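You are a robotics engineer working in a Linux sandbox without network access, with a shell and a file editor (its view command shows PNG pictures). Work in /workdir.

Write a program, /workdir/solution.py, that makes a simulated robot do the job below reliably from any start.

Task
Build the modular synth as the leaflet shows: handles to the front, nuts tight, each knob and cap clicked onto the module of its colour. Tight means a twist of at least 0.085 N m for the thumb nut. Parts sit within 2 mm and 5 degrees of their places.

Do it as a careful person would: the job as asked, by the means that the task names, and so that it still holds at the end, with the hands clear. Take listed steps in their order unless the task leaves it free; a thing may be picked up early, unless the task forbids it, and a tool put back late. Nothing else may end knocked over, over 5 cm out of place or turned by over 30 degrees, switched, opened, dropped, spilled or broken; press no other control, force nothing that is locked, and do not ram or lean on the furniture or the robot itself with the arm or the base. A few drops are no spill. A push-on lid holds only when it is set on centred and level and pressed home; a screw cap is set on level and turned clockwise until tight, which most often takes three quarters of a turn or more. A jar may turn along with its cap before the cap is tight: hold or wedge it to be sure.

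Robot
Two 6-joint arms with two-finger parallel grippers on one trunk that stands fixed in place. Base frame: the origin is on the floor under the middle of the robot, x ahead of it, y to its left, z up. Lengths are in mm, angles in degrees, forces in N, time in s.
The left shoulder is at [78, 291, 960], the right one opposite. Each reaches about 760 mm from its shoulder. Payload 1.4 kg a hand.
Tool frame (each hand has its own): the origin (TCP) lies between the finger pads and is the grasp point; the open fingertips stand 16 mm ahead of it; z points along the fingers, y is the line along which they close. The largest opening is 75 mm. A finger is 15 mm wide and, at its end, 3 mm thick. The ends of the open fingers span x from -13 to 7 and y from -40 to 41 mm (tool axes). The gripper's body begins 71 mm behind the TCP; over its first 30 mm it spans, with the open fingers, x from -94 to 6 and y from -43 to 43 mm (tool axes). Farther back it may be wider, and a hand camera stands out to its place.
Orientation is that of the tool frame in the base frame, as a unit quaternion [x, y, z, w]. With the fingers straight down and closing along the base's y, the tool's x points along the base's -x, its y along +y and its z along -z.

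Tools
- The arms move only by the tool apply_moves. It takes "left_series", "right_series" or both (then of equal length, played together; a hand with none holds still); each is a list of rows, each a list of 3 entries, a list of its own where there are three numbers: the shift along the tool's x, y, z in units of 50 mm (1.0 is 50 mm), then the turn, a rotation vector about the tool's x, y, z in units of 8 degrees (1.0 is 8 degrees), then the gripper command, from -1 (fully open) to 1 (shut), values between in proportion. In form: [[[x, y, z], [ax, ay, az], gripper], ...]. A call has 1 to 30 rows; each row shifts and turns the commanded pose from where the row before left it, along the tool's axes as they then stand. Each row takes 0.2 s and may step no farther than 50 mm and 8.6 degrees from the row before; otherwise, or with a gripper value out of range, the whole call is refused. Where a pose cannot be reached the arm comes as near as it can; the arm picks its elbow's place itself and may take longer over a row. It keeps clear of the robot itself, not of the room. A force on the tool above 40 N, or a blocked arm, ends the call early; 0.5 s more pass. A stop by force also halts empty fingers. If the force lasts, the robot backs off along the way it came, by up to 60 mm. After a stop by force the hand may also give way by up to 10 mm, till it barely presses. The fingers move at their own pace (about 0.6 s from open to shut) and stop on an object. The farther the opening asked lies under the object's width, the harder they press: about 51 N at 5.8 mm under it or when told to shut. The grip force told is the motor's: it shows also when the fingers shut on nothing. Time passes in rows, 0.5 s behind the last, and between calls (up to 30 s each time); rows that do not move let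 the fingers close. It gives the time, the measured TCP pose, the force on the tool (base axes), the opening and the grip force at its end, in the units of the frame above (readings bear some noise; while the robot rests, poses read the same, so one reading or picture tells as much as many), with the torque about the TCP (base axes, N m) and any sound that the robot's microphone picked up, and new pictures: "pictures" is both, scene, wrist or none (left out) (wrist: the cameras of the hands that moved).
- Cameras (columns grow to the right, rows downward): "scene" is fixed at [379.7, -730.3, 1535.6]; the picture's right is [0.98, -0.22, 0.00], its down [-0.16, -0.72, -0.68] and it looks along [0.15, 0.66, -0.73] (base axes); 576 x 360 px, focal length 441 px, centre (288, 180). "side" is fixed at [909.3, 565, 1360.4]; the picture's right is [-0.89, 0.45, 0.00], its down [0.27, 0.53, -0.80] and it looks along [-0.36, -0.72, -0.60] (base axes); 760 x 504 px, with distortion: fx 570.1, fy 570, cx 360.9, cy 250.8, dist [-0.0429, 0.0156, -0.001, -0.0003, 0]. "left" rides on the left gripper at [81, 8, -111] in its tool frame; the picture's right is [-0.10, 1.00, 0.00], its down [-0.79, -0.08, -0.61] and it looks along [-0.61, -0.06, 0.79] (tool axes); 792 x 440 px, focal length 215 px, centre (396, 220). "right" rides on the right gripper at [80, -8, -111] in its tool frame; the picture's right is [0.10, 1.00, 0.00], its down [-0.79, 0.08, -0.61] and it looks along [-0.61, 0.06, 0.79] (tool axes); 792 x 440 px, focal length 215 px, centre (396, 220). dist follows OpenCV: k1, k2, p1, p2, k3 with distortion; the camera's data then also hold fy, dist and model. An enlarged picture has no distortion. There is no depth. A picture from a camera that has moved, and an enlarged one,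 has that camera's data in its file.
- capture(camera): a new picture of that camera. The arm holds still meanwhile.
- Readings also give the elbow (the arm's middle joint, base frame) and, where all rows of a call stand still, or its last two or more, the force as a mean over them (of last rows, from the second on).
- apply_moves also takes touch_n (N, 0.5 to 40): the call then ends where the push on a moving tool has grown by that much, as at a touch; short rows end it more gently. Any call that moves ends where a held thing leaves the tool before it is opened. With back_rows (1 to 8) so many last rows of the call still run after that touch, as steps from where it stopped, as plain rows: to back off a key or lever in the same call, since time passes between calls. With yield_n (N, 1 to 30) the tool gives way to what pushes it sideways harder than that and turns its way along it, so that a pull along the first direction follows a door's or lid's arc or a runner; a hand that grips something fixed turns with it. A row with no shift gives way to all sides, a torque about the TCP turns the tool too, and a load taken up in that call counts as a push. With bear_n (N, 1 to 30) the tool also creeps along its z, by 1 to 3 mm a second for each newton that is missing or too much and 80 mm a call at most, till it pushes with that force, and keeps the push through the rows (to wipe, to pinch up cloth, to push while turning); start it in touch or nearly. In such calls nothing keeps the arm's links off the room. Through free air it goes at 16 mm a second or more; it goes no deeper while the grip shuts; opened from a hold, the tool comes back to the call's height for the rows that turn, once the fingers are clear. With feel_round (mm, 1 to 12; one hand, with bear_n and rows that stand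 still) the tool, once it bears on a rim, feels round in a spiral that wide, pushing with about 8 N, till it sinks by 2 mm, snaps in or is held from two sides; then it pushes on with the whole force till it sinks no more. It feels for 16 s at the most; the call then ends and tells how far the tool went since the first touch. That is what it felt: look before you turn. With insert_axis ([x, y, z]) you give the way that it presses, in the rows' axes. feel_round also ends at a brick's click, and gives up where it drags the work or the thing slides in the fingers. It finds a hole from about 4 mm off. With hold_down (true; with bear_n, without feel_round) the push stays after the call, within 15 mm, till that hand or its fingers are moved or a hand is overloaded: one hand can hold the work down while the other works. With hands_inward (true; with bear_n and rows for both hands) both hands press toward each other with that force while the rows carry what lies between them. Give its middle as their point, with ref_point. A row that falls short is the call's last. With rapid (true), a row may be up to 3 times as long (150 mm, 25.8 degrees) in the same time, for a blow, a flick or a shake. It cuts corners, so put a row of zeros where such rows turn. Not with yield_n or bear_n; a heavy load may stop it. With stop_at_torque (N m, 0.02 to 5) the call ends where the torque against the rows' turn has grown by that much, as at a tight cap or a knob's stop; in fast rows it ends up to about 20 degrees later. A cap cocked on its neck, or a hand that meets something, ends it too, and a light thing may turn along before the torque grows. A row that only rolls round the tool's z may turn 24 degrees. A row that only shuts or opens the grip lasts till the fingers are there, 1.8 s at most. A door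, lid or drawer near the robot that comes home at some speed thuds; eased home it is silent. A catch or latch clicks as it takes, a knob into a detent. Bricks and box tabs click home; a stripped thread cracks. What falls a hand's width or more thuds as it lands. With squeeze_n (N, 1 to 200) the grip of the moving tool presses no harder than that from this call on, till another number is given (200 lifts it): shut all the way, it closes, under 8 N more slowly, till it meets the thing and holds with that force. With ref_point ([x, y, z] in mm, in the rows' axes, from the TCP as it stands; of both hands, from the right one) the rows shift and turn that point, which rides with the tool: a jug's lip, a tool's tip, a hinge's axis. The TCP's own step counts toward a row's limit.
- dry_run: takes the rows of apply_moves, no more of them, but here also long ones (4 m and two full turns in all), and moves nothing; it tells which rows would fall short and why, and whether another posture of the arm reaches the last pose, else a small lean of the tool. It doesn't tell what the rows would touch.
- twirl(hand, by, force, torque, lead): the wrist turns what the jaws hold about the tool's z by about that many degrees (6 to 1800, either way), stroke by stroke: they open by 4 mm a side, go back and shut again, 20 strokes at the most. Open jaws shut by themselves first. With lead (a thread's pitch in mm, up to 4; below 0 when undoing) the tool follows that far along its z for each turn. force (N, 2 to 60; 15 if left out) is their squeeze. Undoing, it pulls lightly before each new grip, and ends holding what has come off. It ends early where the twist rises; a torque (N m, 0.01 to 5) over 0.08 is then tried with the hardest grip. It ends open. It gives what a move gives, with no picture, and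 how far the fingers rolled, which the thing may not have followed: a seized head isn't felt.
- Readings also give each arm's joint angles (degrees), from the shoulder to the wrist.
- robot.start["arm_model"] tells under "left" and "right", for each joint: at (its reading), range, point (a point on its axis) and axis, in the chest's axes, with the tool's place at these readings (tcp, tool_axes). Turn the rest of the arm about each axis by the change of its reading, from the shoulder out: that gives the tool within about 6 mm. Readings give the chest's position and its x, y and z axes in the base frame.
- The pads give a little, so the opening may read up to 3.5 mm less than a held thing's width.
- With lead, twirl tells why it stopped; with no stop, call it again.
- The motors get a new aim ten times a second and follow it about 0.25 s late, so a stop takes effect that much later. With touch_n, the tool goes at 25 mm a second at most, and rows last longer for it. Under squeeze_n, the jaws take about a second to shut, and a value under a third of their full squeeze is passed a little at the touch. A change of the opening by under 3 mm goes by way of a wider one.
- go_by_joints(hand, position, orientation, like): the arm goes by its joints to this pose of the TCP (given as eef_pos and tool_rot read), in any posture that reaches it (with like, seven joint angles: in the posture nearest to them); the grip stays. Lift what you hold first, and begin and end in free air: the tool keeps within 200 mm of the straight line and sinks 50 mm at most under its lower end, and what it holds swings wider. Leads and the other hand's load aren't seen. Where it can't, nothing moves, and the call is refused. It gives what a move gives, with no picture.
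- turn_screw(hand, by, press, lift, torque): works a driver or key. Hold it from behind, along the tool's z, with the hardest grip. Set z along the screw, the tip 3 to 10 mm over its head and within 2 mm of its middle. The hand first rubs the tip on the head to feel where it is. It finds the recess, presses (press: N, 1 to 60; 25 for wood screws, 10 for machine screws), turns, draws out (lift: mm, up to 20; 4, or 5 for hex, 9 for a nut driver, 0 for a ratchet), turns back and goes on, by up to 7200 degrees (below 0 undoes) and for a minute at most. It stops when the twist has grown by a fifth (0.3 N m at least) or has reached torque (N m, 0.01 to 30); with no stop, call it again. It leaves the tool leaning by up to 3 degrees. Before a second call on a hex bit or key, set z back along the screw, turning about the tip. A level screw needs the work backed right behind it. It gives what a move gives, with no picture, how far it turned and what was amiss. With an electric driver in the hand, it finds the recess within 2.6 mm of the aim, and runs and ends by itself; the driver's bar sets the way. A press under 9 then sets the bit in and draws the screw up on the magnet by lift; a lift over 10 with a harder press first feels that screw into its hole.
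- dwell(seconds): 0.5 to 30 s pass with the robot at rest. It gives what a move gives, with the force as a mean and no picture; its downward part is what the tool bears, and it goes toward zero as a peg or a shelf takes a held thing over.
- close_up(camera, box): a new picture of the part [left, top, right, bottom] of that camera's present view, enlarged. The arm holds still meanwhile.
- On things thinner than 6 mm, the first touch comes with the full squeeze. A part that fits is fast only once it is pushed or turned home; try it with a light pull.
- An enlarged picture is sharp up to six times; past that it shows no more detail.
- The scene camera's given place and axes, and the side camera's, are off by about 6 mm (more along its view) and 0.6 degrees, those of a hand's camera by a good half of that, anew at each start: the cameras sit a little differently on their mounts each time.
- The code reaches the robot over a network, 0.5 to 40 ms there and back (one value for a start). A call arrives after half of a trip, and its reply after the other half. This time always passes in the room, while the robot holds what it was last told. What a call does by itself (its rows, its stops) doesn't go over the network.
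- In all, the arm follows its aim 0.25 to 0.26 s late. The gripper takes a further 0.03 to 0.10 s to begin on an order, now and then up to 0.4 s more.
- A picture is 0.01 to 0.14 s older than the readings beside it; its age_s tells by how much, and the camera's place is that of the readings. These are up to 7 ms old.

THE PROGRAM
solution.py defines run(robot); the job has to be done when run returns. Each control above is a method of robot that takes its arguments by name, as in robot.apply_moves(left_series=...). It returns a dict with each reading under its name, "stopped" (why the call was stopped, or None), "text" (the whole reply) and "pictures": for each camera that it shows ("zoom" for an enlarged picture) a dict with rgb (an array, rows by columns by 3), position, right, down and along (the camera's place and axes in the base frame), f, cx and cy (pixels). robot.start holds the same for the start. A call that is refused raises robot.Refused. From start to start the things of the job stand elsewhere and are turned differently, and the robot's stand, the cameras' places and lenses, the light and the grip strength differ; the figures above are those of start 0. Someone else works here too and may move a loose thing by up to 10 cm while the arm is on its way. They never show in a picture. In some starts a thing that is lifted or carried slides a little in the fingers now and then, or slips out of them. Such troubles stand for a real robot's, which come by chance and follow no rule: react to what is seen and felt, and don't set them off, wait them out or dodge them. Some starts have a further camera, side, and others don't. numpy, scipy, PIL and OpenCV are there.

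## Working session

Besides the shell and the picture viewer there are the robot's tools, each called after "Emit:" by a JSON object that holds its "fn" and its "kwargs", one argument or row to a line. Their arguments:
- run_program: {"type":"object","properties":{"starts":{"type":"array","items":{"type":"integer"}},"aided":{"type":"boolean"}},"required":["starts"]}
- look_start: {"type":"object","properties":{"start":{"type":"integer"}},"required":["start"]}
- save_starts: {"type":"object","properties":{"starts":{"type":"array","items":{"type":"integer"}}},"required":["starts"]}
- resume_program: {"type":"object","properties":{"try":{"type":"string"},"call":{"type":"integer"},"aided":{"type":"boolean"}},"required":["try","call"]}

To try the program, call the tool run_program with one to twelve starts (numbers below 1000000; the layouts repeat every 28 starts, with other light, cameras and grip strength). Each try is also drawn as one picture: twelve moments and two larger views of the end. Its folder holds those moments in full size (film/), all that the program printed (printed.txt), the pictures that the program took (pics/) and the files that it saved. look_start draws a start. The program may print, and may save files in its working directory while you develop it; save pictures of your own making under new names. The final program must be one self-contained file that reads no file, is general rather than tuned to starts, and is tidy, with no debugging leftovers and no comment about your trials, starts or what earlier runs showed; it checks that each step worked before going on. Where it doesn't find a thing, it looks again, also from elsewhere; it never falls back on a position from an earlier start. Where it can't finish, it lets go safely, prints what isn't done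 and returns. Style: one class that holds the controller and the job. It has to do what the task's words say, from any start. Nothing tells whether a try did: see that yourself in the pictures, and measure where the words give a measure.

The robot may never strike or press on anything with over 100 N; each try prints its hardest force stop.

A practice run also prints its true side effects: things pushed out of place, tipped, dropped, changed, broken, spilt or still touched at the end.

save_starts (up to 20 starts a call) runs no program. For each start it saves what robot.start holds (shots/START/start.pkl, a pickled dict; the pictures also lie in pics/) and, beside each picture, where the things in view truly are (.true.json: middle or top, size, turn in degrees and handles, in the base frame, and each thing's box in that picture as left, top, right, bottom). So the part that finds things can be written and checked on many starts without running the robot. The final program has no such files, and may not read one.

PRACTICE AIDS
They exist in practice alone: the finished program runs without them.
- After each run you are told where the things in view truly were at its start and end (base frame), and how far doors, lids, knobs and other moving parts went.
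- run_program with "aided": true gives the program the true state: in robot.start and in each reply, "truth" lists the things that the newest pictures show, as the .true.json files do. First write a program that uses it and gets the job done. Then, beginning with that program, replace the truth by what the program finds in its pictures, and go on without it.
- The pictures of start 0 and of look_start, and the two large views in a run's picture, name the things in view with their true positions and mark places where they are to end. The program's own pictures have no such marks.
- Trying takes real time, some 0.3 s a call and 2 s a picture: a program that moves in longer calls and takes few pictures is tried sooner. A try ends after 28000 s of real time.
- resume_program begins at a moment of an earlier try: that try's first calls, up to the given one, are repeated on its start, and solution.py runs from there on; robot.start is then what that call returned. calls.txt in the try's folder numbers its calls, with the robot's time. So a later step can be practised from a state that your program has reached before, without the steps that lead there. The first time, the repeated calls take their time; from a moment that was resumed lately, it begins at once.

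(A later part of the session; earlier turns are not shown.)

```bash
cd /workdir && cat src/a_head.py src/b_shapes.py src/c_models.py
```

```text
"""Builds the modular synth: power board, four modules, thumb nuts, knobs and slider caps.

The arms' readings are too rough for the fits, so each grasp and each fit is steered by the
hand camera, which measures the part and its place by matching their outlines to a model.
Lengths are in mm and angles in degrees; a pose is a 4 x 4 matrix.
"""
from collections import namedtuple
from itertools import product
from types import SimpleNamespace as Record

import cv2
import numpy as np
from numpy.linalg import inv, norm
from scipy.spatial import ConvexHull
from scipy.spatial.transform import Rotation

# ---------------------------------------------------------------- poses

UP = np.array([0.0, 0.0, 1.0])


def rot(vector):
    return Rotation.from_rotvec(vector, degrees=True).as_matrix()


def turn_of(pose):
    return Rotation.from_matrix(pose[..., :3, :3]).as_rotvec(degrees=True)


def frame(place=(0, 0, 0), axes=np.eye(3)):
    pose = np.eye(4)
    pose[:3, :3], pose[:3, 3] = axes, place
    return pose


def level(x=0.0, y=0.0, z=0.0, yaw=0.0):
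    return frame((x, y, z), rot((0, 0, yaw)))


def yaw_of(pose):
    return np.degrees(np.arctan2(pose[1, 0] - pose[0, 1], pose[0, 0] + pose[1, 1]))


def tilt_of(pose):
    return np.degrees(np.arccos(np.clip(pose[2, 2], -1, 1)))


def wrap(angle, period=360):
    return (angle + period / 2) % period - period / 2


def carry(pose, points):
    return np.asarray(points, float) @ pose[:3, :3].T + pose[:3, 3]


def nudged(pose, step):
    """The pose shifted by step[:3] and turned about its own origin by step[3:], in outer axes."""
    return frame(pose[:3, 3] + step[:3], rot(step[3:]) @ pose[:3, :3])


def gap(goal, pose):
    """The step that nudges pose to goal."""
    return np.r_[goal[:3, 3] - pose[:3, 3], turn_of(goal[:3, :3] @ pose[:3, :3].T)]


# ---------------------------------------------------------------- shapes

# A thing is a list of convex solids. The paint says how a solid's outline shows in a picture;
# a solid without paint only hides what is behind it, and a hole is cut out of its paint.
Solid = namedtuple("Solid", "corners paint hole", defaults=(None, False))


def prism(outline, z0, z1, paint=None, hole=False):
    return Solid(np.array([(x, y, z) for x, y in outline for z in (z0, z1)], float), paint, hole)


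def box(x0, x1, y0, y1, z0, z1, paint=None):
    return prism(list(product((x0, x1), (y0, y1))), z0, z1, paint)


def ring(x, y, radius, sides=32):
    angles = np.arange(sides) * 2 * np.pi / sides
    return np.c_[x + radius * np.cos(angles), y + radius * np.sin(angles)]


def drum(x, y, radius, z0, z1, paint=None, hole=False):
    return prism(ring(x, y, radius, 32 if radius > 4 else 16), z0, z1, paint, hole)


def lathed(x, y, profile, paint=None, sides=32):
    return Solid(np.vstack([np.c_[ring(x, y, r, sides), np.full(sides, z)] for r, z in profile]), paint)


def rounded_box(x0, x1, y0, y1, z0, z1, radius, paint=None):
    ends = np.sort([[x0, x1], [y0, y1], [z0, z1]])
    core = np.array(list(product(*(ends + [radius, -radius]))))
    ways = np.array([way for way in product((-1, 0, 1), repeat=3) if any(way)])
    return Solid((core[:, None] + radius * ways / norm(ways, axis=1)[:, None]).reshape(-1, 3), paint)


def moved(solids, pose):
    return [solid._replace(corners=carry(pose, solid.corners)) for solid in solids]


def shape_of(solids, spacing=1.2):
    """Points along all edges of the solids, each with its edge's way and its two faces' normals."""
    rows, bodies = [], []
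    for index, solid in enumerate(solids):
        hull = ConvexHull(solid.corners)
        if not solid.hole and hull.volume > 0.1 * hull.area:
            middle = solid.corners.mean(0)
            bodies.append((np.unique(hull.equations.round(5), axis=0), middle,
                           norm(solid.corners - middle, axis=1).max()))
        if solid.paint is None:
            continue
        normals = hull.equations[:, :3] * ([-1, -1, 1] if solid.hole else 1)
        for face, corner in product(range(len(normals)), range(3)):
            other = hull.neighbors[face, corner]
            if other > face and normals[face] @ normals[other] < 0.9999:
                a, b = solid.corners[np.delete(hull.simplices[face], corner)]
                count = max(1, round(norm(b - a) / spacing))
                rows += [np.r_[a + (b - a) * (k + 0.5) / count, (b - a) / count,
                               normals[face], normals[other], index] for k in range(count)]
    rows = np.reshape(rows, (-1, 13))
    for index, solid in enumerate(solids):
        planes = ConvexHull(solid.corners).equations
        alike = [k for k, other in enumerate(solids) if other.paint == solid.paint and k != index and not other.hole]
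        seams = np.isin(rows[:, 12], alike) & ((rows[:, :3] @ planes[:, :3].T + planes[:, 3]).max(1) < 0.005)
        rows = rows[~seams]
    owner = rows[:, 12].astype(int)
    return Record(size=max(norm(solid.corners[:, :2], axis=1).max() for solid in solids), solids=solids, bodies=bodies, points=rows[:, :3], steps=rows[:, 3:6],
                  faces=rows[:, 6:12].reshape(-1, 2, 3), owner=owner, holes=np.array([solid.hole for solid in solids])[owner],
                  paints=np.array([str(solid.paint) for solid in solids])[owner])


def hidden(shape, eye, points, margin=0.0):
    """Which points a shape hides from the eye, all in the shape's frame."""
    rays = eye - points
    lengths = norm(rays, axis=1)
    rays = rays / lengths[:, None]
    result = np.zeros(len(points), bool)
    for planes, middle, radius in shape.bodies:
        offsets = middle - points
        aside = (offsets ** 2).sum(1) - (offsets * rays).sum(1) ** 2
        near = np.flatnonzero(~result & (aside < (radius + abs(margin)) ** 2))
        if len(near):
            heights = points[near] @ planes[:, :3].T + planes[:, 3] - margin
            slopes = rays[near] @ planes[:, :3].T + 1e-12
            enter = np.where(slopes < 0, -heights / slopes, 0.0).max(1)
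            leave = np.where(slopes > 0, -heights / slopes, np.inf).min(1)
            result[near] = np.minimum(leave, lengths[near]) > np.maximum(enter, 0) + 0.05
    return result


# ---------------------------------------------------------------- the kit
RAIL_TOP=52
SLOT_Y = dict(red=76.5, blue=25.5, yellow=-25.5, white=-76.5)
def case_solids():
    solids = []
    for s in (-1, 1):
        solids += [box(s * 55.1, s * 68.4, -102.5, 102.5, RAIL_TOP, RAIL_TOP + 0.02, "light"),
                   box(s * 55.1, s * 68.4, -102.5, 102.5, RAIL_TOP - 10, RAIL_TOP),
                   box(s * 68.4, s * 71.9, -102.7, 102.7, 0, RAIL_TOP-.1),
                   rounded_box(-74, 74, s * 102.8, s * 114.7, -0.2, 54.4, 2, "any"),
                   drum(0, s * 80.2, 5, 10.4, 10.42, "light"),drum(0,s*80.2,2,10.4,17)]
        solids += [lathed(s * 61.2, y, [(1.85, RAIL_TOP+.2), (1.85,RAIL_TOP + (8.3 if s > 0 else 4.9)),(1,RAIL_TOP + (9.3 if s > 0 else 5.9))], "any" if s<0 else None,16) for y in SLOT_Y.values()]
    return solids+[box(-70,70,-102.7,102.7,6.8,6.82,'blue'),box(-72.02,-72,-104,104,0.6,51.8,'dark')]
def board_solids():
    solids = [box(-20, 20, -90, 90, 0.6, 1.6, "green"), box(-14, 14, -11, 11, 1.6, 13.6)]
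    for s in (-1, 1):
        solids += [drum(0, s * 80, 2.8, 1.58, 1.6, "green", hole=True)]
        solids += [box(-4.4, 4.4, s * y, s * (y + 23.7), 2, 8.9, "dark") for y in (18.15, 46.1)]
    solids += [box(-13.9,13.9,y-0.9,y+0.9,14.4,14.42,"light") for y in (-10,-5,0,5,10)]
    return solids
PANEL_TOP, PANEL = 26.6, 1.6
SHAFTS, LEVERS = ((26, 0), (-12, 0)), ((24, 11), (-8, -11))
def module_solids(colour):
    solids = [box(-66.25, 66.25, -24.9, 24.9, -1.2, 0, colour), box(-51, 51, -22, 22, -PANEL_TOP, -2),
              rounded_box(-53, -41, -7, 7, 0, 20, 1.2, "any")]
    for s in (-1, 1):
        solids += [drum(s * 61.25, 0, 2.7, -1.2, 0, colour, hole=True), drum(-36, s * 16, 4, 0, 1.9),
                   drum(-36, s * 16, 4, 2, 2.02, "any"), drum(-36, s * 16, 1.75, 2.05, 2.07, "dark")]
    if colour == "white":
        for x, y in LEVERS:
            solids += [box(-19.9, 35.9, y - 1, y + 1, 0.2, 0.22, "dark"), rounded_box(x - 5, x + 5, y - 3, y + 3, 0, 2, 0.4, "dark"),
                       box(x - 2.35, x + 2.35, y - 0.75, y + 0.75, 2.1, 10.8, "any")]
    else:
        solids += [lathed(x, y, [(3, 2.1), (3, 12.1), (2.1, 13.1)], "any") for x, y in SHAFTS]
    return moved(solids, level(z=PANEL_TOP))
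def knob_solids(colour):
    return [lathed(0, 0, [(9.58, 0), (9.55, 15), (9.3, 15.6), (8.6, 15.95)], colour), drum(0, 0, 6.5, 16.03, 16.05, "any")]
def nut_solids():
    return [drum(0, 0, 7.53, 3, 13.9, "any"), drum(0, 0, 7.53, 13.98, 14, "white"), drum(0, 0, 2.3, 14.03, 14.05, "dark"), drum(0, 0, 4.5, 0, 3)]
def cap_solids():
    return [rounded_box(-9.9, 9.9, -6.45, 6.45, 0, 13.7, 1.25, "any"), box(-0.67, 0.67, -5.4, 5.4, 13.76, 13.78, "dark")]
FINGER = np.array([[6.9, 0, 13.7], [7.2, 2.75, 14.3], [-1, 1.8, 16], [-3.3, 0, 13.7],
                   [9.3, 0.25, -6.7], [7.5, 7.65, -13.7], [-14.6, 3.1, -8.2], [-11.9, 0, 5.1],
                   [5.5, 1.3, -45.1], [7.5, 20.65, -44.8], [-40, 6, -45], [-43.6, 0, -41.8]])
def finger_solids(side):
    root = np.vstack([FINGER[8:], [(x, y, -72) for x in (-80, 6) for y in (2, 30)]])
    return [Solid(corners * [1, side, 1], paint) for corners, paint in ((FINGER[:8], "dark"), (FINGER[4:], "dark"), (root, None))]
PALM = [box(-94, 7, -45, 45, -105, -70), box(-82, -6, -38, 38, -270, -105)]
CAMERA_HOUSING = box(66, 98, -22, 22, -135, -100)
```

```bash
cd /workdir && cat src/d_vision.py src/e_arm.py src/f_misc.py
```

```text
# ---------------------------------------------------------------- outlines in pictures

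def pixels(view, points):
    """Where points of the camera's frame show, as column and row of the picture's array."""
    return points[..., :2] / np.maximum(points[..., 2:], 1.0) * view.f + view.centre


def sample(image, places):
    places = places.astype(np.float32)
    return cv2.remap(image, places[..., 0], places[..., 1], cv2.INTER_LINEAR, borderMode=cv2.BORDER_REPLICATE)


def likeness(rgb, paint):
    """A measure that is higher on the paint than on what is usually next to it."""
    r, g, b = np.moveaxis(np.log(rgb + 12.0), -1, 0)
    if paint == "red":
        return 1.3 * r - 1.8 * g + 0.5 * b
    if paint == "blue":
        return b - r
    if paint == "yellow":
        return 1.3 * g - b
    if paint == "green":
        return g - r
    if paint == "white":
        return b
    return (r + g + b) / (-3 if paint == "dark" else 3)


def outline(view, shape, pose, blockers=(), border=3):
    """The visible points of a shape's outline at a pose in the camera's frame, with inward normals."""
    eye = inv(pose)[:3, 3]
    facing = np.einsum("nij,nj->ni", shape.faces, eye - shape.points)
    index = np.flatnonzero(facing[:, 0] * facing[:, 1] < 0)
    points = carry(pose, shape.points[index])
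    places = pixels(view, points)
    size = np.array(view.rgb.shape[1::-1])
    index = index[(points[:, 2] > 20) & (places > border).all(1) & (places < size - 1 - border).all(1)]
    lifted = shape.points[index] + 1.25 * UP * shape.holes[index, None]
    index = index[~hidden(shape, eye, lifted, -0.05)]
    for other, other_pose, margin in (*view.blockers, *blockers):
        back = inv(other_pose)
        index = index[~hidden(other, back[:3, 3], carry(back @ pose, shape.points[index]), margin)]
    points = shape.points[index]
    places = pixels(view, carry(pose, points))
    ways = (pixels(view, carry(pose, points + 0.01 * shape.steps[index])) - places) / 0.01
    lengths = norm(ways, axis=1) + 1e-9
    normals = ways[:, ::-1] * [1, -1] / lengths[:, None]
    inward = pixels(view, carry(pose, points - 0.01 * shape.faces[index].sum(1))) - places
    normals *= np.where((normals * inward).sum(1) < 0, -1, 1)[:, None]
    return Record(points=points, places=places, normals=normals, weights=np.minimum(lengths / 4, 1.5),
                  paints=shape.paints[index], owner=shape.owner[index])


def edge_strengths(image, line, reach):
    """For each outline point, how much each offset along its normal looks like its edge."""
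    offsets = np.arange(-reach - 2, reach + 3)
    places = line.places[:, None] + offsets[:, None] * line.normals[:, None]
    along = (line.normals[:, ::-1] * [1, -1])[:, None]
    colours = sum(sample(image, places + k * along) for k in (-1.2, 0, 1.2)) / 3
    steps = norm(colours[:, 3:-1] - colours[:, 1:-3], axis=2)
    strength = steps / (steps + 6 + 0.12 * colours[:, 2:-2].mean(2))
    for paint in set(line.paints) - {"any"}:
        chosen = line.paints == paint
        measure = likeness(colours[chosen], paint)
        full = 0.25 if paint in ("red", "blue", "yellow", "green") else 0.08
        strength[chosen] *= np.clip((measure[:, 4:] - measure[:, :-4]) / full, 0, 1)
    return steps, strength


def edge_candidates(image, line, reach):
    """The offsets, to a fraction of a pixel, and the scores of the edges near each outline point."""
    steps, strength = edge_strengths(image, line, reach + 1)
    before, here, after = steps[:, :-2], steps[:, 1:-1], steps[:, 2:]
    fraction = np.clip((after - before) / (2 * np.maximum(2 * here - before - after, 1e-6)), -0.5, 0.5)
    scores = np.where((here >= before) & (here > after), strength[:, 1:-1], 0.0)
    return np.arange(-reach, reach + 1) + fraction, np.where(scores > 0.25, scores, 0.0)


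def misses(view, line, pose):
    """How far the pose has taken each outline point along its normal, and that by each nudge."""
    arms = line.points @ pose[:3, :3].T
    points = arms + pose[:3, 3]
    depth = points[:, 2:]
    push = view.f / depth * np.c_[line.normals, -(line.normals * points[:, :2] / depth).sum(1)]
    gone = ((pixels(view, points) - line.places) * line.normals).sum(1)
    return gone, np.c_[push, np.radians(np.cross(arms, push))]


def refine(views, shape, pose, guess, trust, blockers=(), widths=(8, 4, 2, 1)):
    """Pulls a pose onto the edges in views from one camera place; trust weighs the gap from guess."""
    fit = Record(pose=pose, share=0.0, seen=0.0, spread=np.full(6, np.inf), trust=trust, marks=[])
    for width in widths:
        lines = [(view, outline(view, shape, fit.pose, blockers)) for view in views]
        found = [(view, line, *edge_candidates(view.smooth, line, int(2.5 * width) + 1))
                 for view, line in lines if len(line.points)]
        if not found:
            return fit
        for sigma in width * np.array([1.0, 0.8, 0.65]):
            fit.trust, pull, fit.marks = trust.copy(), trust @ gap(guess, fit.pose), []
            for view, line, offsets, scores in found:
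                gone, slopes = misses(view, line, fit.pose)
                apart = offsets - gone[:, None]
                votes = scores ** 2 * np.exp(-0.5 * (apart / (1.5 * sigma)) ** 2)
                best = np.arange(len(gone)), votes.argmax(1)
                weights = votes[best] * line.weights / (2 * max(sigma, 1.0))
                fit.trust += slopes.T @ (slopes * weights[:, None])
                pull += slopes.T @ (weights * apart[best])
                fit.marks.append((view, line, offsets[best], (scores[best] > 0) & (abs(apart[best]) < 1.3)))
            fit.pose = nudged(fit.pose, np.linalg.solve(fit.trust, pull))
    fit.seen = sum(line.weights[hit].sum() for _, line, _, hit in fit.marks)
    fit.share = fit.seen / (3 + sum(line.weights.sum() for _, line, _, _ in fit.marks))
    fit.spread = np.sqrt(np.diag(inv(fit.trust)))
    return fit


def likely_shifts(view, shape, pose, reach, blockers=(), count=3):
    """The best slides of the outline over a shrunken picture, up to reach mm, as (score, pose, pixel size)."""
    line = outline(view, shape, pose, blockers)
    if len(line.points) < 8:
        return []
    middle = carry(pose, line.points).mean(0)
    span = reach * view.f / middle[2]
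    shrink = float(np.clip(min(span / 12, np.ptp(line.places, axis=0).max() / 24), 1, 4))
    small = cv2.GaussianBlur(cv2.resize(view.smooth, None, fx=1 / shrink, fy=1 / shrink,
                                        interpolation=cv2.INTER_AREA), (0, 0), 0.8)
    steps = np.arange(-int(span / shrink) - 1, int(span / shrink) + 2)
    shifts = np.stack(np.meshgrid(steps, steps), -1).reshape(-1, 2)
    total = np.cumsum(line.weights)
    chosen = np.unique(np.searchsorted(total, np.linspace(0, total[-1], 160, endpoint=False)))
    scores = np.zeros(len(shifts))
    for paint in set(line.paints[chosen]):
        index = chosen[line.paints[chosen] == paint]
        measure = likeness(small, paint)
        places = ((line.places[index] + 0.5) / shrink - 0.5)[:, None] + shifts
        rise = sample(measure, places + line.normals[index, None]) - sample(measure, places - line.normals[index, None])
        rise = abs(rise) if paint == "any" else np.maximum(rise, 0)
        scores += (rise / (rise + 0.15)).sum(0) / len(chosen)
    grid = scores.reshape(len(steps), -1)
    peaks = np.flatnonzero((grid >= cv2.dilate(grid, np.ones((5, 5)))).ravel())
    return [(scores[k], nudged(pose, np.r_[shifts[k] * shrink * middle[2] / view.f, 0, 0, 0, 0]), shrink)
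            for k in peaks[np.argsort(-scores[peaks])[:count]]]


def trust_of(axes, shifts, turns):
    """The weight of a guess that may be off by so much along and about the given axes."""
    trust = np.zeros((6, 6))
    trust[:3, :3] = axes / np.square(shifts) @ axes.T
    trust[3:, 3:] = axes / np.square(turns) @ axes.T
    return trust


def locate(views, shape, guess, trust, reach, yaws=(0,), blockers=(), tries=3):
    """The best fit of a shape within reach mm of a guess; the first view is the widest."""
    starts = [start for yaw in yaws for start in likely_shifts(views[0], shape, guess @ level(yaw=yaw), reach, blockers)]
    starts = sorted(starts, key=lambda start: -start[0])[:tries]
    fits = [refine(views[:1], shape, pose, guess, trust, blockers, (3 * size + 2, 1.5 * size + 1, 2, 1.3))
            for score, pose, size in starts if score > 0.7 * starts[0][0]]
    best = max(fits, key=lambda fit: fit.share * np.sqrt(fit.seen)).pose if fits else guess
    return refine(views, shape, best, guess, trust, blockers, (3, 1.5, 1))


# ---------------------------------------------------------------- the arm

SIDE = dict(left=1, right=-1)
ARM_FOOT = np.array([60.0, 300.0, 0.0])
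SHOULDER, UPPER_ARM, FOREARM, FOREARM_KINK, WRIST_LINK = 20.0, 264.0, 252.24, 13.76, 74.0
WRIST = np.array([-44.0, 0.0, -166.3])
FINGERS_DOWN = rot((0, 180, 0))
LOWEST_JOINTS = np.array([-140, -80, 24, -80, -75, -112])
HIGHEST_JOINTS = np.array([140, 112, 165, 83, 75, 112])


def tool_at(place, heading=0.0, lean=0.0):
    """A tool pose with the fingers down, leaning so that they point out along the heading."""
    return frame(place, rot((0, 0, heading)) @ rot((0, 180 - lean, 0)))


def joints_of(poses):
    """Swing, shoulder, elbow, pitch, yaw and roll for tool poses; the elbow is straight if out of reach."""
    wrist = poses[..., :3, 3] + poses[..., :3, :3] @ WRIST
    swing = np.arctan2(wrist[..., 1], wrist[..., 0])
    rest = Rotation.from_rotvec(-swing[..., None] * UP).as_matrix() @ poses[..., :3, :3] @ FINGERS_DOWN
    pitch = np.arctan2(rest[..., 0, 2], rest[..., 2, 2])
    yaw = -np.arcsin(np.clip(rest[..., 1, 2], -1, 1))
    roll = np.arctan2(rest[..., 1, 0], rest[..., 1, 1])
    out = np.hypot(wrist[..., 0], wrist[..., 1]) - SHOULDER + WRIST_LINK * np.sin(pitch)
    up = wrist[..., 2] + WRIST_LINK * np.cos(pitch)
    bend = np.arccos(np.clip((out ** 2 + up ** 2 - UPPER_ARM ** 2 - FOREARM ** 2) / (2 * UPPER_ARM * FOREARM), -1, 1))
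    shoulder = np.arctan2(out, up) - np.arctan2(FOREARM * np.sin(bend), UPPER_ARM + FOREARM * np.cos(bend))
    elbow = bend + np.radians(FOREARM_KINK)
    return np.degrees(np.stack([swing, shoulder, elbow, np.pi + pitch - shoulder - elbow, yaw, roll], -1))


def links_of(joints):
    """A point and the axis of each joint, and the tool's pose."""
    steps = (((0, 0, 0), 2), ((SHOULDER, 0, 0), 1), ((0, 0, UPPER_ARM), 1), ((0, 0, FOREARM), 1),
             ((0, 0, -WRIST_LINK), 0), ((0, 0, 0), 2))
    pose, points, axes = np.eye(4), [], []
    for (offset, axis), angle in zip(steps, joints + np.array([0, 0, -FOREARM_KINK, FOREARM_KINK - 180, 0, 0])):
        pose = pose @ frame(offset, rot(angle * np.eye(3)[axis]))
        points.append(pose[:3, 3])
        axes.append(pose[:3, axis])
    return np.array(points), np.array(axes), pose @ frame(axes=FINGERS_DOWN) @ frame(-WRIST)


def jacobian(joints):
    """The nudge of the tool by one degree of each joint, as columns."""
    points, axes, tool = links_of(joints)
    return np.vstack([np.radians(np.cross(axes, tool[:3, 3] - points)).T, axes.T])


def slack(poses):
    """By how many degrees the tightest joint is inside its range; below zero is out of reach."""
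    joints = joints_of(poses)
    return np.minimum(joints - LOWEST_JOINTS, HIGHEST_JOINTS - joints).min(-1)


WOBBLE = np.array([0.5, 0.5, 0.5, 0.13, 0.13, 0.13])
FINGER_SHAPES = {side: shape_of(finger_solids(side)) for side in (1, -1)}
PALM_SHAPE = shape_of(PALM)
class Node(Record):
    __eq__, __hash__ = object.__eq__, object.__hash__
def view_of(picture):
    return Record(rgb=picture["rgb"], smooth=cv2.GaussianBlur(picture["rgb"].astype(np.float32), (0, 0), 0.7),
                  f=picture["f"], centre=np.array([picture["cx"], picture["cy"]]) - 0.5, blockers=[])
```

```bash
cd /workdir && cat src/g_core.py
```

```text
DEAD_BAND = np.array([0.07, 0.3, 0.27, 0.7, 0.5, 0.6])
STIFFNESS = np.array([200, 200, 200, 20, 6, 5]) * np.pi / 180


def turning(points, axes, place):
    """The nudges at a place by one degree about each of the axes through the points, as columns."""
    return np.vstack([np.radians(np.cross(axes, place - points)).T, axes.T])


def both(axes):
    return np.kron(np.eye(2), axes)


def between(start, end, pace, turn_pace=7.0):
    """Evenly spaced poses from just after start up to end."""
    step = gap(end, start)
    count = int(max(norm(step[:3]) / pace, norm(step[3:]) / turn_pace)) + 1
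    return [nudged(start, step * (k + 1) / count) for k in range(count)]


class Setback(Exception):
    """A step has not worked; it may when it is tried anew."""


class SynthBuilder:
    def __init__(self, robot):
        self.robot, self.reading = robot, robot.start
        self.nodes, self.spread = [], np.zeros((0, 0))
        self.table = self.add("table", None, level(z=740), [0, 0, 30, 0, 0, 0])
        self.arms = [self.new_arm(hand) for hand in SIDE]
        self.things = []
        self.take(robot.start)

    # ------------------------------------------------------------ what is where
    # Arms, cameras and things form a tree of poses. One Kalman filter holds the doubt about them all.

    def add(self, name, parent, local, doubt, shape=None):
        node = Node(name=name, shape=shape, slot=slice(len(self.spread), len(self.spread) + 6))
        self.spread = np.pad(self.spread, (0, 6))
        self.nodes.append(node)
        self.attach(node, parent, local, doubt)
        return node

    def attach(self, node, parent, local, doubt):
        node.parent, node.local = parent, local
        self.spread[node.slot] = self.spread[:, node.slot] = 0
        self.loosen(node, doubt)

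    def loosen(self, node, doubt, axes=np.eye(3)):
        self.spread[node.slot, node.slot] += both(axes) * np.square(doubt) @ both(axes).T

    def new_arm(self, hand):
        picture = self.reading["pictures"][hand]
        camera = frame(picture["position"], Rotation.from_matrix(
            np.c_[picture["right"], picture["down"], picture["along"]]).as_matrix())
        arm = Node(hand=hand, side=SIDE[hand], lens=picture, opening=75.0, held=None, sag=np.zeros(6))
        arm.foot = frame(self.reading["chest position"] + ARM_FOOT * [1, arm.side, 1])
        arm.aim = arm.angles = joints_of(inv(arm.foot) @ self.read_pose(arm))
        arm.base = self.add("base", None, arm.foot, [12, 12, 12, 0.5, 0.8, 0.5])
        arm.joints = self.add("joints", arm.base, np.eye(4), [0.6, 0.6, 0.6, 2.5, 2.5, 2])
        arm.joints.offsets, arm.joints.arm = np.zeros(6), arm
        arm.tool = self.add("tool", arm.joints, np.eye(4), WOBBLE)
        arm.camera = self.add("camera", arm.tool, inv(self.read_pose(arm)) @ camera, [3, 3, 4, 0.35, 0.35, 0.35])
        return arm

    def read_pose(self, arm):
        return frame(self.reading[arm.hand + "_eef_pos"], Rotation.from_quat(self.reading[arm.hand + "_tool_rot"]).as_matrix())

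    def where(self, node):
        local = links_of(node.arm.angles + node.offsets)[2] if node.name == "joints" else node.local
        return self.where(node.parent) @ local if node.parent else local

    def slopes(self, node, place):
        """How each unknown nudges a place that rides on the node."""
        slopes = np.zeros((6, len(self.spread)))
        while node:
            if node.name == "joints":
                base = self.where(node.parent)
                points, axes, _ = links_of(node.arm.angles + node.offsets)
                slopes[:, node.slot] = turning(carry(base, points), axes @ base[:3, :3].T, place)
            else:
                pose = self.where(node)
                slopes[:, node.slot] = np.c_[both(pose[:3, :3])[:, :3], turning(pose[:3, 3], pose[:3, :3].T, place)]
            node = node.parent
        return slopes

    def correct(self, steps):
        for node in self.nodes:
            step = steps[node.slot]
            if node.name == "joints":
                node.offsets = node.offsets + step
            else:
                node.local = node.local @ frame(step[:3], rot(step[3:]))

    def expect(self, arm, thing):
        """The thing's pose in the camera's frame, how the unknowns change it, and its covariance."""
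        camera, pose = self.where(arm.camera), self.where(thing)
        guess = inv(camera) @ pose
        slopes = both(camera[:3, :3].T) @ (self.slopes(thing, pose[:3, 3]) - self.slopes(arm.camera, pose[:3, 3]))
        sight = np.r_[0.0015 * guess[:3, 3], 0, 0, 0]
        return guess, slopes, slopes @ self.spread @ slopes.T + np.outer(sight, sight) + 0.06 ** 2 * np.eye(6)

    def believe(self, arm, thing, fit):
        _, slopes, spread = self.expect(arm, thing)
        gain = self.spread @ slopes.T @ inv(spread)
        left_over = None
        for _ in range(3):
            surprise = gap(fit.pose, inv(self.where(arm.camera)) @ self.where(thing))
            if left_over is None:
                left_over = surprise - slopes @ gain @ surprise
            self.correct(gain @ np.linalg.pinv(slopes @ gain, 0.02) @ (surprise - left_over))
        self.spread -= gain @ (spread - inv(fit.trust)) @ gain.T
        self.spread = (self.spread + self.spread.T) / 2

    # ------------------------------------------------------------ looking

    def hand_shapes(self, arm):
        tool, half = self.where(arm.tool), self.width(arm) / 2
        return [(PALM_SHAPE, tool)] + [(FINGER_SHAPES[side], tool @ level(y=side * half)) for side in (1, -1)]

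    def snap(self, arm, middle, zoom):
        size = np.array(arm.lens["rgb"].shape[1::-1])
        half = size / 2 / np.clip(zoom, 1.01, 6)
        middle = np.clip(middle, half, size - half)
        picture = self.robot.close_up(camera=arm.hand, box=np.r_[middle - half, middle + half].tolist())["pictures"]["zoom"]
        return view_of(picture)

    def view(self, arm, points, margin=6.0):
        """A close-up that frames the points as tightly as it can."""
        points = carry(inv(self.where(arm.camera)), points)
        points = (points[:, None] + margin * np.array([[1, 1, 0], [-1, -1, 0]])).reshape(-1, 3)
        size = np.array(arm.lens["rgb"].shape[1::-1])
        places = np.clip(pixels(Record(f=arm.lens["f"], centre=(arm.lens["cx"], arm.lens["cy"])), points), 0, size)
        return self.snap(arm, (places.min(0) + places.max(0)) / 2, (size / (np.ptp(places, axis=0) + 1)).min())

    def views_of(self, arm, thing, pose, margin):
        """A close-up of the whole thing at a pose in the camera's frame, and of its halves if that is coarse."""
        lens = Record(rgb=arm.lens["rgb"], f=arm.lens["f"], centre=(arm.lens["cx"], arm.lens["cy"]), blockers=[])
        points = outline(lens, thing.shape, pose, self.blockers(arm, thing)).points
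        if len(points) < 8:
            points = thing.shape.points
        pose = self.where(arm.camera) @ pose
        views = [self.view(arm, carry(pose, points), margin)]
        if views[0].f < 2.5 * lens.f and margin < 12:
            length = points[:, np.ptp(points, axis=0).argmax()]
            half = length > (length.min() + length.max()) / 2
            views += [self.view(arm, carry(pose, part), 3) for part in (points[half], points[~half])]
        return views

    def blockers(self, arm, thing):
        back = inv(self.where(arm.camera))
        shapes = [(shape, back @ pose, 0.8) for shape, pose in self.hand_shapes(arm)] if thing.name != "fingers" else []
        place = self.where(thing)[:3, 3]
        return shapes + [(other.shape, back @ self.where(other), -0.3) for other in self.things
                         if other is not thing and norm(self.where(other)[:3, 3] - place) < 60 + other.shape.size + thing.shape.size]

    def match(self, arm, thing, views=None):
        """Fits the thing's outline to pictures, near where it is expected."""
        guess, _, spread = self.expect(arm, thing)
        reach = 2 + 3 * np.sqrt(np.diag(spread)[:2].max())
        turn = 0 if thing.shape.size < 10 else np.sqrt(guess[:3, 2] @ spread[3:, 3:] @ guess[:3, 2])
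        stride = 200 / max(thing.shape.size, 20)
        yaws = stride * np.arange(-round(2 * turn / stride), round(2 * turn / stride) + 1)
        blockers = self.blockers(arm, thing)
        shown = views or self.views_of(arm, thing, guess, reach + 1)
        fit = locate(shown, thing.shape, guess, inv(spread), reach, yaws, blockers)
        if reach > 11 and not views and fit.share > 0.3:
            shown = self.views_of(arm, thing, fit.pose, 6)
            fit = refine(shown, thing.shape, fit.pose, guess, inv(spread), blockers, (8, 5, 3, 1.5, 1))
        step = gap(fit.pose, guess)
        fit.surprise, fit.views = np.sqrt(step @ inv(spread) @ step), shown
        return fit

    def measure(self, arm, thing, views=None):
        fit = self.match(arm, thing, views)
        found = fit.share > 0.45 and fit.seen > 12
        if found:
            self.believe(arm, thing, fit)
        return found

    def find_fingers(self, arm):
        half = self.width(arm) / 2
        arm.tool.shape = shape_of([solid for side in (1, -1) for solid in moved(finger_solids(side), level(y=side * half))], 0.6)
        arm.tool.name = "fingers"
        return self.measure(arm, arm.tool, [self.view(arm, carry(self.where(arm.tool), [[0, 0, -5]]))])

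    # ------------------------------------------------------------ moving

    def take(self, reply):
        self.reading = reply
        for arm in self.arms:
            angles = joints_of(inv(arm.foot) @ self.read_pose(arm))
            kept = np.exp(-norm(angles - arm.angles) / 40)
            arm.angles, arm.tool.local = angles, nudged(np.eye(4), kept * gap(arm.tool.local, np.eye(4)))
            self.spread[arm.tool.slot] *= kept
            self.spread[:, arm.tool.slot] *= kept
            self.loosen(arm.tool, WOBBLE * np.sqrt(1 - kept ** 2))

    def width(self, arm):
        return self.reading[arm.hand + "_grip_width"]

    def angles_for(self, arm, poses):
        return joints_of(inv(self.where(arm.base)) @ poses) - arm.joints.offsets

    def slack(self, arm, poses):
        """By how many degrees the tightest joint is inside its range; below zero is out of reach."""
        angles = self.angles_for(arm, poses)
        return np.minimum(angles - LOWEST_JOINTS, HIGHEST_JOINTS - angles).min(-1)

    def send(self, aims, rest=0, **options):
        """Plays rows that lead the motors' aims, given as joint angles, of one arm or both."""
        count = max(map(len, aims.values())) + rest
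        aims = {arm: [arm.aim, *path] for arm, path in aims.items()}
        aims = {arm: path + path[-1:] * (count + 1 - len(path)) for arm, path in aims.items()}
        for first in range(0, count, 30):
            series = {}
            for arm, path in aims.items():
                part = path[first:first + 31]
                poses = [links_of(angles)[2] for angles in part]
                steps = [inv(a) @ b for a, b in zip(poses, poses[1:])]
                series[arm.hand + "_series"] = [[(step[:3, 3] / 50).tolist(), (turn_of(step) / 8).tolist(), 1 - arm.opening / 37.5]
                                                for step in steps]
                arm.aim = part[-1]
            self.take(self.robot.apply_moves(**series, **options))
            if self.reading["stopped"]:
                for arm in aims:
                    arm.aim = arm.angles + arm.sag
                return self.reading["stopped"]
        return None

    def move(self, routes, pace=35.0, rest=0, lead=1.0, **options):
        """Takes tools through free air along routes; each joint's aim leads it by its dead band."""
        aims = {}
        for arm, route in routes.items():
            stops = [self.where(arm.tool), *route]
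            path = self.angles_for(arm, np.array([pose for a, b in zip(stops, stops[1:]) for pose in between(a, b, pace, 6)]))
            ahead = np.clip(arm.aim - arm.angles - arm.sag, -DEAD_BAND, DEAD_BAND)
            aims[arm] = []
            for angles, step in zip(path, np.diff([arm.angles, *path], axis=0)):
                ahead = ahead + lead * np.minimum(abs(step) / (0.6 * DEAD_BAND), 1) * (np.sign(step) * DEAD_BAND - ahead)
                aims[arm].append(angles + arm.sag + ahead)
        stopped = self.send(aims, rest, **options)
        for arm in routes:
            if not stopped:
                behind = arm.aim - arm.angles
                arm.sag += 0.3 * np.clip(np.clip(arm.sag, behind - DEAD_BAND, behind + DEAD_BAND) - arm.sag, -1, 1)
        return stopped

    def settle(self, arm, goal, within=0.6, tries=8):
        for n in range(tries):
            if norm(gap(goal, self.where(arm.tool))[:3] * [1, 1, 0.6]) < within:
                return n
            self.move({arm: [goal]}, pace=6, lead=0.7)
        return -1

    def jaws(self, arms, opening, **options):
        for arm in arms:
            arm.opening = opening
        self.send({arm: [] for arm in arms}, rest=1, **options)
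```

```bash
cd /workdir && cat src/debug.py src/x_aid.py src/x_man.py tmp/x2.py; cat dev.py lv.py; sed -n 1,40p tmp/m4.py
```

```text
# ================= DEV ONLY
import pickle, traceback, time, os
np.set_printoptions(precision=2,suppress=True,linewidth=220)
_OUT=open('o.txt','w'); _LOG=[]; _B=[None]
def say(*a):
    print(f"{_B[0].reading['clock']:.0f}" if _B[0] else '',*a,file=_OUT); _OUT.flush()
def p6(T): return np.r_[T[:3,3],turn_of(T)]
def _pack(v):
    if not hasattr(v,'png'): v.png=cv2.imencode('.png',v.rgb)[1]
    return dict(png=v.png,f=v.f,centre=v.centre)
_match=SynthBuilder.match
def _m(self,arm,thing,*a,**k):
    _B[0]=self
    guess,_,S=self.expect(arm,thing)
    fit=_match(self,arm,thing,*a,**k);views=fit.views
    cam=self.where(arm.camera)
    say(f'  #{len(_LOG)}',arm.hand,thing.name,f'share {fit.share:.2f} seen {fit.seen:.0f} sur {fit.surprise:.1f}','d',gap(cam@fit.pose,cam@guess).round(1))
    marks=[([i for i,v in enumerate(views) if v is m[0]][0],pixels(m[0],carry(fit.pose,m[1].points)),m[3]) for m in fit.marks]
    _LOG.append(dict(t=self.reading['clock'],hand=arm.hand,name=thing.name,views=[_pack(v) for v in views],marks=marks,pose=fit.pose,guess=guess,S=S,cam=cam,tool=self.where(arm.tool),width=self.width(arm),share=fit.share,held=arm.held is thing,angles=arm.angles,aim=arm.aim,
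        others=[(o.name,self.where(o)) for o in self.things if o is not thing]))
    return fit
SynthBuilder.match=_m
_take=SynthBuilder.take
def _t(self,reply):
    _B[0]=self;_take(self,reply)
    if reply.get('stopped'): say('STOPPED',reply['stopped'])
    extra=[l for l in str(reply.get('text','')).split('\n') if l and not l.startswith(('left_','right_','clock','chest','left joints','right joints','truth'))]
    if extra and reply is not self.robot.start: say('TEXT',' | '.join(extra)[:400])
SynthBuilder.take=_t
def state(b,arm,tag=''):
    r=b.reading;h=arm.hand
    say(tag,h,'tcp',b.where(arm.tool)[:3,3],'F',r[h+'_contact_force'],'T',r[h+'_torque'],'w',r[h+'_grip_width'],r[h+'_gripper_force'],'e',arm.aim-arm.angles)
def pic(b,arm,points,tag,margin=10):
    v=b.view(arm,points,margin);say(f'  #{len(_LOG)} pic',tag)
    _LOG.append(dict(hand=arm.hand,name=tag,views=[_pack(v)],marks=[],share=0))
def checkpoint(b,name):
    r=b.robot;b.robot=None;pickle.dump((b.nodes,b.spread,b.__dict__),open(name+'.ck','wb'));b.robot=r;say('CHECKPOINT',name,b.reading['clock'])
def run(robot):
    try:
        b=SynthBuilder(robot)
        experiment(b) if 'experiment' in globals() else b.build()
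    except Exception:
        say(traceback.format_exc()); print(traceback.format_exc()[-600:])
    finally:
        pickle.dump(_LOG,open('log.pkl','wb'))
NAMES={'synth case':'case','power board':'board','oscillator module':'red module','filter module':'blue module','envelope module':'yellow module','mixer module':'white module','thumb nut':'nut','knob':'any knob'}
def solids_for(n):
    w=n.split()
    return globals()[w[-1]+'_solids'](*w[:-1])
def aided_start(b):
    b.attach(b.table,None,level(z=740),[0]*6)
    for t in b.robot.start['truth']:
        n=NAMES[t['name']]
        b.things.append(b.add(n,b.table,level(*t['centre'][:2],0,t['yaw']+90),[.5,.5,0,0,0,.4],shape_of(solids_for(n),1.2 if t['size'][0]>30 else .5)))
    b.case=b.things[0]
    b.move({a:[tool_at([330,190*a.side,970],-20*a.side,15)] for a in b.arms},rest=1)
    for w in (40,14,70):
        b.jaws(b.arms,w)
        for a in b.arms: b.find_fingers(a)
    for a in b.arms:
        b.measure(a,b.case);b.measure(a,b.case);b.measure(a,b.things[1])
def named(b,n): return [t for t in b.things if t.name==n]
def radial(arm,p): return np.degrees(np.arctan2(p[1]-300*arm.side,p[0]-60))
def least_lean(b,arm,p,heading,lo=5):
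    for lean in range(lo,50,2):
        if b.slack(arm,tool_at(p,heading,lean))>5: return lean
PAD=np.array([1,0,8.])
def grip_at(p,heading,lean): return tool_at(p,heading,lean)@frame(-PAD)
def up(T,z): return level(z=z)@T
def travel(b,arm,G,height=880):
    A=b.where(arm.tool)
    b.move({arm:[up(A,max(0,height-A[2,3])),up(G,max(0,height-G[2,3])),up(G,8),G]},rest=1)
def pick(b,arm,t,grip,width,**k):
    arm.opening=width+18
    travel(b,arm,up(b.where(t)@grip,45));b.measure(arm,t)
    b.move({arm:[up(b.where(t)@grip,25),b.where(t)@grip]},pace=8);b.measure(arm,t)
    say('settle',b.settle(arm,b.where(t)@grip,1.2));state(b,arm,'pre')
    b.jaws([arm],0,**k);state(b,arm,'shut')
    b.attach(t,arm.tool,inv(b.where(arm.tool))@b.where(t),[.5,2,.5,1,1,2]);arm.held=t
    b.measure(arm,t)
    b.move({arm:[up(b.where(arm.tool),20)]},pace=8);state(b,arm,'lifted')
    b.loosen(t,[.5,.5,.5,1,2,1]);b.measure(arm,t);say('in hand',gap(inv(t.local),grip))
def align(b,arm,t,host,seat,z):
    goal=lambda z:up(b.where(host)@seat,z)@inv(t.local)
    travel(b,arm,goal(z+22),865);b.loosen(host,[1,1,0,0,0,1]);b.measure(arm,host)
    b.loosen(t,[.3,.3,.3,.5,1,.5]);b.measure(arm,t)
    b.move({arm:[goal(z+15),goal(z)]},pace=6);b.measure(arm,host)
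    say('settle',b.settle(arm,goal(z),.7));off(b,arm,t,host,seat)
    return goal
def off(b,arm,t,host,seat):
    r=b.reading;h=arm.hand
    say('off',gap(inv(b.where(host)@seat)@b.where(t),np.eye(4)).round(1),'F',r[h+'_contact_force'],'T',r[h+'_torque'],'w',r[h+'_grip_width'])
def wrench(arm,F,T=(0,0,0)):
    J=jacobian(arm.angles)*np.array([.18/np.pi]*3+[1]*3)[:,None]
    return J.T@np.r_[F,T]/STIFFNESS
def slow(b,arm,G,pace=2,**k):
    sag=arm.sag.copy();b.move({arm:[G]},pace=pace,**k);arm.sag=sag
def release(b,arm,t,host,seat,w):
    b.send({arm:[arm.angles+arm.sag]})
    b.jaws([arm],w+12);arm.held=None
    b.attach(t,host,seat,[.7,.7,2,1,1,.5]);b.measure(arm,t)
    b.move({arm:[up(b.where(arm.tool),50)]},pace=12)
    b.loosen(host,[.5,.5,0,0,0,.5]);b.measure(arm,host);b.measure(arm,t);off(b,arm,t,host,seat)
def experiment(b):
    aided_start(b);L,R=b.arms;case=b.case
    for G in (tool_at([400,60,900],-60,10),tool_at([420,100,900],30,30)): b.move({L:[G]},rest=1);b.measure(L,case)
    b.move({R:[tool_at([330,-200,880],40,30)]})
    t=named(b,'board')[0];pick(b,L,t,grip_at([0,0,12],0,12),22)
    seat=level(z=10.4);goal=align(b,L,t,case,seat,10)
    for z in (6,3,0,-3): slow(b,L,goal(z));off(b,L,t,case,seat)
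    release(b,L,t,case,seat,22)
    t=red=named(b,'red module')[0];pick(b,L,t,grip_at([-47,0,PANEL_TOP+13],0,15),14)
    seat=level(0,76.5,RAIL_TOP-25);goal=align(b,L,t,case,seat,13)
    for z in (8,6,3,0,-3): slow(b,L,goal(z));off(b,L,t,case,seat)
    release(b,L,t,case,seat,14)
    t=named(b,'any knob')[4];b.attach(t,b.table,level(*t.local[:2,3]),[1,1,0,0,0,0]);pick(b,L,t,grip_at([0,0,11],0,15),19)
    seat=level(26,0,PANEL_TOP+2,-20);goal=align(b,L,t,red,seat,14)
    b.move({R:[tool_at([470,-10,850],75,25)]});b.measure(R,case);b.measure(R,red)
    for z in (11,8,5,2,0):
        slow(b,L,goal(z));off(b,L,t,red,seat);pic(b,R,[b.where(t)[:3,3]],f'z{z}')
    a=L.aim
    for F in (4,8,12,16,20,25):
        b.send({L:[a+wrench(L,[0,0,-F+2]),a+wrench(L,[0,0,-F])]});say('F',F);off(b,L,t,red,seat)
    pic(b,R,[b.where(t)[:3,3]],'pressed')
    release(b,L,t,red,seat,19);pic(b,R,[b.where(t)[:3,3]],'free')
    t=named(b,'nut')[1];b.attach(t,b.table,level(*t.local[:2,3]),[1,1,0,0,0,0]);pick(b,L,t,grip_at([0,0,11],0,18),14)
    seat=level(61.25,76.5,RAIL_TOP+1.6,40);goal=align(b,L,t,case,seat,11)
    for z in (8,5,2,0):
        slow(b,L,goal(z));off(b,L,t,case,seat);pic(b,R,[b.where(t)[:3,3]],f'z{z}')
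    for k in range(1,7):
        slow(b,L,b.where(case)@seat@level(yaw=-20*k)@inv(t.local));off(b,L,t,case,seat)
    pic(b,R,[b.where(t)[:3,3]],'turned')
    release(b,L,t,case,seat,14);pic(b,R,[b.where(t)[:3,3]],'free')
    say(os.path.exists('/workdir/NOTES.md'),os.getcwd(),__name__)
import pickle,sys,glob
sys.path.insert(0,'/workdir')
from lv import sheet,label,getlog
for f in sorted(glob.glob('/workdir/src/[a-w]_*.py')): exec(compile(open(f).read(),f,'exec'))
np.set_printoptions(precision=2,suppress=True,linewidth=200)
def mkview(p,blockers=()):
    return Record(rgb=p['rgb'],smooth=cv2.GaussianBlur(p['rgb'].astype(np.float32),(0,0),0.7),f=p['f'],centre=np.array([p['cx'],p['cy']])-0.5,blockers=list(blockers),
       read=frame(p['position'],Rotation.from_matrix(np.array([p['right'],p['down'],p['along']]).T).as_matrix()))
def draw(view,fit,im=None,k=1):
    if im is None: im=cv2.resize(view.rgb,None,fx=k,fy=k,interpolation=cv2.INTER_CUBIC)
    for v,line,off,hit in fit.marks:
        if v is not view: continue
        P=(pixels(view,carry(fit.pose,line.points))+.5)*k-.5
        for p,h in zip(P,hit): cv2.circle(im,tuple(int(round(a*16)) for a in p),12,(0,255,0) if h else (255,0,255),-1,cv2.LINE_AA,4)
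    return im
def bundle(items,prior,raw=False):
    """items: (shape, fit); solves per-solid bounds. prior(i)->sigma(6)"""
    S=max((s.solids for s,_ in items),key=len);n=len(S)*6
    H=np.diag(1/np.concatenate([np.broadcast_to(prior(i),6) for i in range(len(S))]).astype(float)**2);g=np.zeros(n)
    for i,s in enumerate(S):
        for a in range(3):
            if np.ptp(s.corners[:,a])<0.1:
                v=np.zeros(n);v[i*6+2*a]=1;v[i*6+2*a+1]=-1;H+=1e6*np.outer(v,v)
    for shape,fit in items:
        Js=[];rs=[];Ps=[]
        for view,line,off,hit in fit.marks:
            gone,sl=misses(view,line,fit.pose);r=off-gone
            w=np.sqrt(line.weights*hit)
            d=sl[:,:3]@fit.pose[:3,:3];J=np.zeros((len(r),n))
            for i,s in enumerate(shape.solids):
                m=line.owner==i;lo=s.corners.min(0);hi=s.corners.max(0);u=(line.points[m]-lo)/(hi-lo)
                J[m,i*6:i*6+6:2]=d[m]*(1-u);J[m,i*6+1:i*6+6:2]=d[m]*u
            Js.append(J*w[:,None]);rs.append(r*w);Ps.append(sl*w[:,None])
        J=np.vstack(Js);r=np.concatenate(rs);P=np.vstack(Ps)
        hold=getattr(fit,'hold',1e-4*np.eye(6));A=inv(P.T@P+hold);JP=J.T@P
        H+=J.T@J-JP@A@JP.T;g+=J.T@r-JP@A@(P.T@r+hold@gap(getattr(fit,'guess',fit.pose),fit.pose))
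    if raw: return H,g
    return np.linalg.solve(H,g).reshape(-1,6),np.sqrt(np.diag(inv(H))).reshape(-1,6)
def adjust(S,d):
    out=[]
    for s,e in zip(S,d):
        lo=s.corners.min(0);hi=s.corners.max(0);u=(s.corners-lo)/(hi-lo)
        out.append(s._replace(corners=s.corners+e[0::2]*(1-u)+e[1::2]*u))
    return out
def loose(fit,w):
    marks=[]
    for view,line,_,_ in fit.marks:
        off,sc=edge_candidates(view.smooth,line,int(2*w)+1);gone,_=misses(view,line,fit.pose)
        v=sc**2*np.exp(-.5*((off-gone[:,None])/w)**2);b=np.arange(len(gone)),v.argmax(1)
        marks.append((view,line,off[b],v[b]))
    return Record(pose=fit.pose,marks=marks)
def report(S,sd):
    for i,s in enumerate(S):
        if s.paint: print(i,s.paint,'hole' if s.hole else '',np.c_[s.corners.min(0),s.corners.max(0)].ravel(),'sd',sd[i].round(1))
FING=shape_of([Solid(np.array([(x,y,z) for x,yy,z in ((4,3,17),(-4,3,17),(7,8,0),(-14,8,0),(7,36,-71),(-94,43,-71),(7,43,-100),(-94,43,-100)) for y in (-yy,yy)],float)),box(-80,-5,-36,36,-250,-100)])
def rd(r,h): return frame(r[h+'_eef_pos'],Rotation.from_quat(r[h+'_tool_rot']).as_matrix())
STARTS=(0,2,5,7,8,9)
def load(s):
    L=pickle.load(open(f'/workdir/runs/005_start{s}/log.pkl','rb'));tr=pickle.load(open(f'/workdir/runs/005_start{s}/truth.pkl','rb'))
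    return L,{t['name']:level(*t['centre'][:2],740,t['yaw']+90) for t in tr},tr

def unpack(v):
    return view_of(dict(rgb=cv2.imdecode(v['png'],1),f=v['f'],cx=v['centre'][0]+.5,cy=v['centre'][1]+.5))
def blockers_of(e):
    T=inv(e['cam'])@e['tool']
    return [(PALM_SHAPE,T,.8)]+[(FINGER_SHAPES[s],T@level(y=s*e['width']/2),.8) for s in (1,-1)]

def bounds(S): return np.concatenate([np.c_[s.corners.min(0),s.corners.max(0)].ravel() for s in S])
def pstep(make,P,items,sig=.5):
    H,g=bundle(items,lambda i:1e3,True);b0=bounds(make(**P))
    M=np.array([(bounds(make(**{**P,k:P[k]+.01}))-b0)/.01 for k in P]).T
    A=M.T@H@M+np.eye(len(P))/sig**2;x=np.linalg.solve(A,M.T@g)
    return {k:round(float(P[k]+d),2) for k,d in zip(P,x)}
import sys,pickle,cv2,numpy as np,glob
def sheet(ims,cols,scale,out='/workdir/tmp/a.png'):
    ims=[cv2.resize(i,None,fx=scale,fy=scale,interpolation=cv2.INTER_AREA if scale<1 else cv2.INTER_CUBIC) for i in ims]
    h=max(i.shape[0] for i in ims);w=max(i.shape[1] for i in ims)
    M=np.zeros((h*((len(ims)+cols-1)//cols),w*cols,3),np.uint8)
    for k,i in enumerate(ims): M[k//cols*h:k//cols*h+i.shape[0],k%cols*w:k%cols*w+i.shape[1]]=i
    cv2.imwrite(out,M[...,::-1])
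def label(im,t,s=0.8):
    im=np.ascontiguousarray(im).copy();cv2.putText(im,t,(5,25),0,s,(0,0,0),5);cv2.putText(im,t,(5,25),0,s,(255,255,0),2);return im
def getlog(d): return pickle.load(open(glob.glob(f'/workdir/runs/{d}*')[0]+'/log.pkl','rb'))
if __name__=='__main__':
    # lv.py run cols scale idx[.view][r] ...
    L=getlog(sys.argv[1]);ims=[]
    for a in sys.argv[4:] or map(str,range(len(L))):
        raw=a.endswith('r');a=a.rstrip('r').split('.');e=L[int(a[0])]
        for k,v in enumerate(e['views']):
            if len(a)>1 and int(a[1])!=k: continue
            im=cv2.imdecode(v['png'],1)
            for j,P,hit in e['marks']:
                if j==k and not raw:
                    for p,h in zip(P,hit): cv2.circle(im,tuple(int(round(c*16)) for c in p),14,(0,255,0) if h else (255,0,255),-1,cv2.LINE_AA,4)
            ims.append(label(im,f"{a[0]}.{k} {e['hand']} {e['name']} {e['share']:.2f}"))
    sheet(ims,int(sys.argv[2]),float(sys.argv[3]))
exec(open('dev.py').read());exec(open('src/x_aid.py').read())
L=getlog('010')
E=[L[i] for i in (7,10,12,13,18,20)]
for e in E:
    e['v']=[unpack(v) for v in e['views']]
    e['b']=blockers_of(e)+[(shape_of(solids_for(n)),inv(e['cam'])@T,0) for n,T in e['others'] if n=='board']
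PP=pickle.load(open('tmp/poses.pkl','rb'))
for s in (0,7,9):
    D,_,_=load(s)
    for (s2,h,i),d in list(PP.items())[::2]:
        if s2==s and d['case'][1]>.87:
            vs=[mkview(D[i+k]) for k in (1,2)]
            E.append(dict(v=vs,pose=d['case'][0],b=[(FING,inv(vs[0].read)@rd(D[i]['r'],h),4)]))
print(len(E))
def make(ri,ro,cx,ci,cz,c0,sy,sz,sr,pz,py1,py2,fz,rz,fl,wx,w0,wz,pr,sr2,re):
  S=[]
  for s in (-1,1):
    S+=[box(s*ri,s*ro,-re,re,52,52.02,'light'),box(s*55.4,s*68,-103,103,44,51.6),box(s*68,s*71.3,-103,103,4,51.3),rounded_box(-cx,cx,s*ci,s*114.6,c0,cz,2,'any'),
      drum(0,s*sy,sr,sz,sz+.02,'any'),lathed(0,s*sy,[(2,sz+.2),(2,pz-1),(1.2,pz)],'any',16)]
    t=rz if s>0 else fz;r=sr2 if s>0 else pr
    S+=[lathed(s*61.25,y,[(r,52.2),(r,t-1),(r-.8,t)],'any',16) for y in (-py2,-py1,py1,py2)]
  return S+[box(-70,70,-ci+.1,ci-.1,fl,fl+.02,'blue'),box(-70,70,-104,104,4,6.3),box(-wx-.02,-wx,-104,104,w0,wz,'any')]
P=dict(ri=55,ro=67.9,cx=74,ci=103,cz=54.5,c0=0,sy=80.2,sz=10.4,sr=5,pz=18,py1=25.5,py2=76.5,fz=58,rz=61.5,fl=6.8,wx=71.9,w0=1,wz=51.9,pr=1.9,sr2=1.9,re=102.7)
for w in (5,4,3,2,2,1.5,1):
    items=[];sh=shape_of(make(**P),1)
    for e in E:
        f=refine(e['v'],sh,e['pose'],e['pose'],np.eye(6)*.01,e['b'],(max(w,2),max(w/2,1)));e['pose']=f.pose;e['f']=f
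        items.append((sh,loose(f,w)))
    P=pstep(make,P,items)
    print(np.mean([e['f'].share for e in E]).round(3),P)
print([round(float(e['f'].share),2) for e in E])
hit=np.zeros((2,30))
for e in E:
    for v,l,o,h in e['f'].marks: np.add.at(hit[0],l.owner,h*l.weights);np.add.at(hit[1],l.owner,l.weights)
print((hit[0]/(hit[1]+1e-9)).round(2))
```

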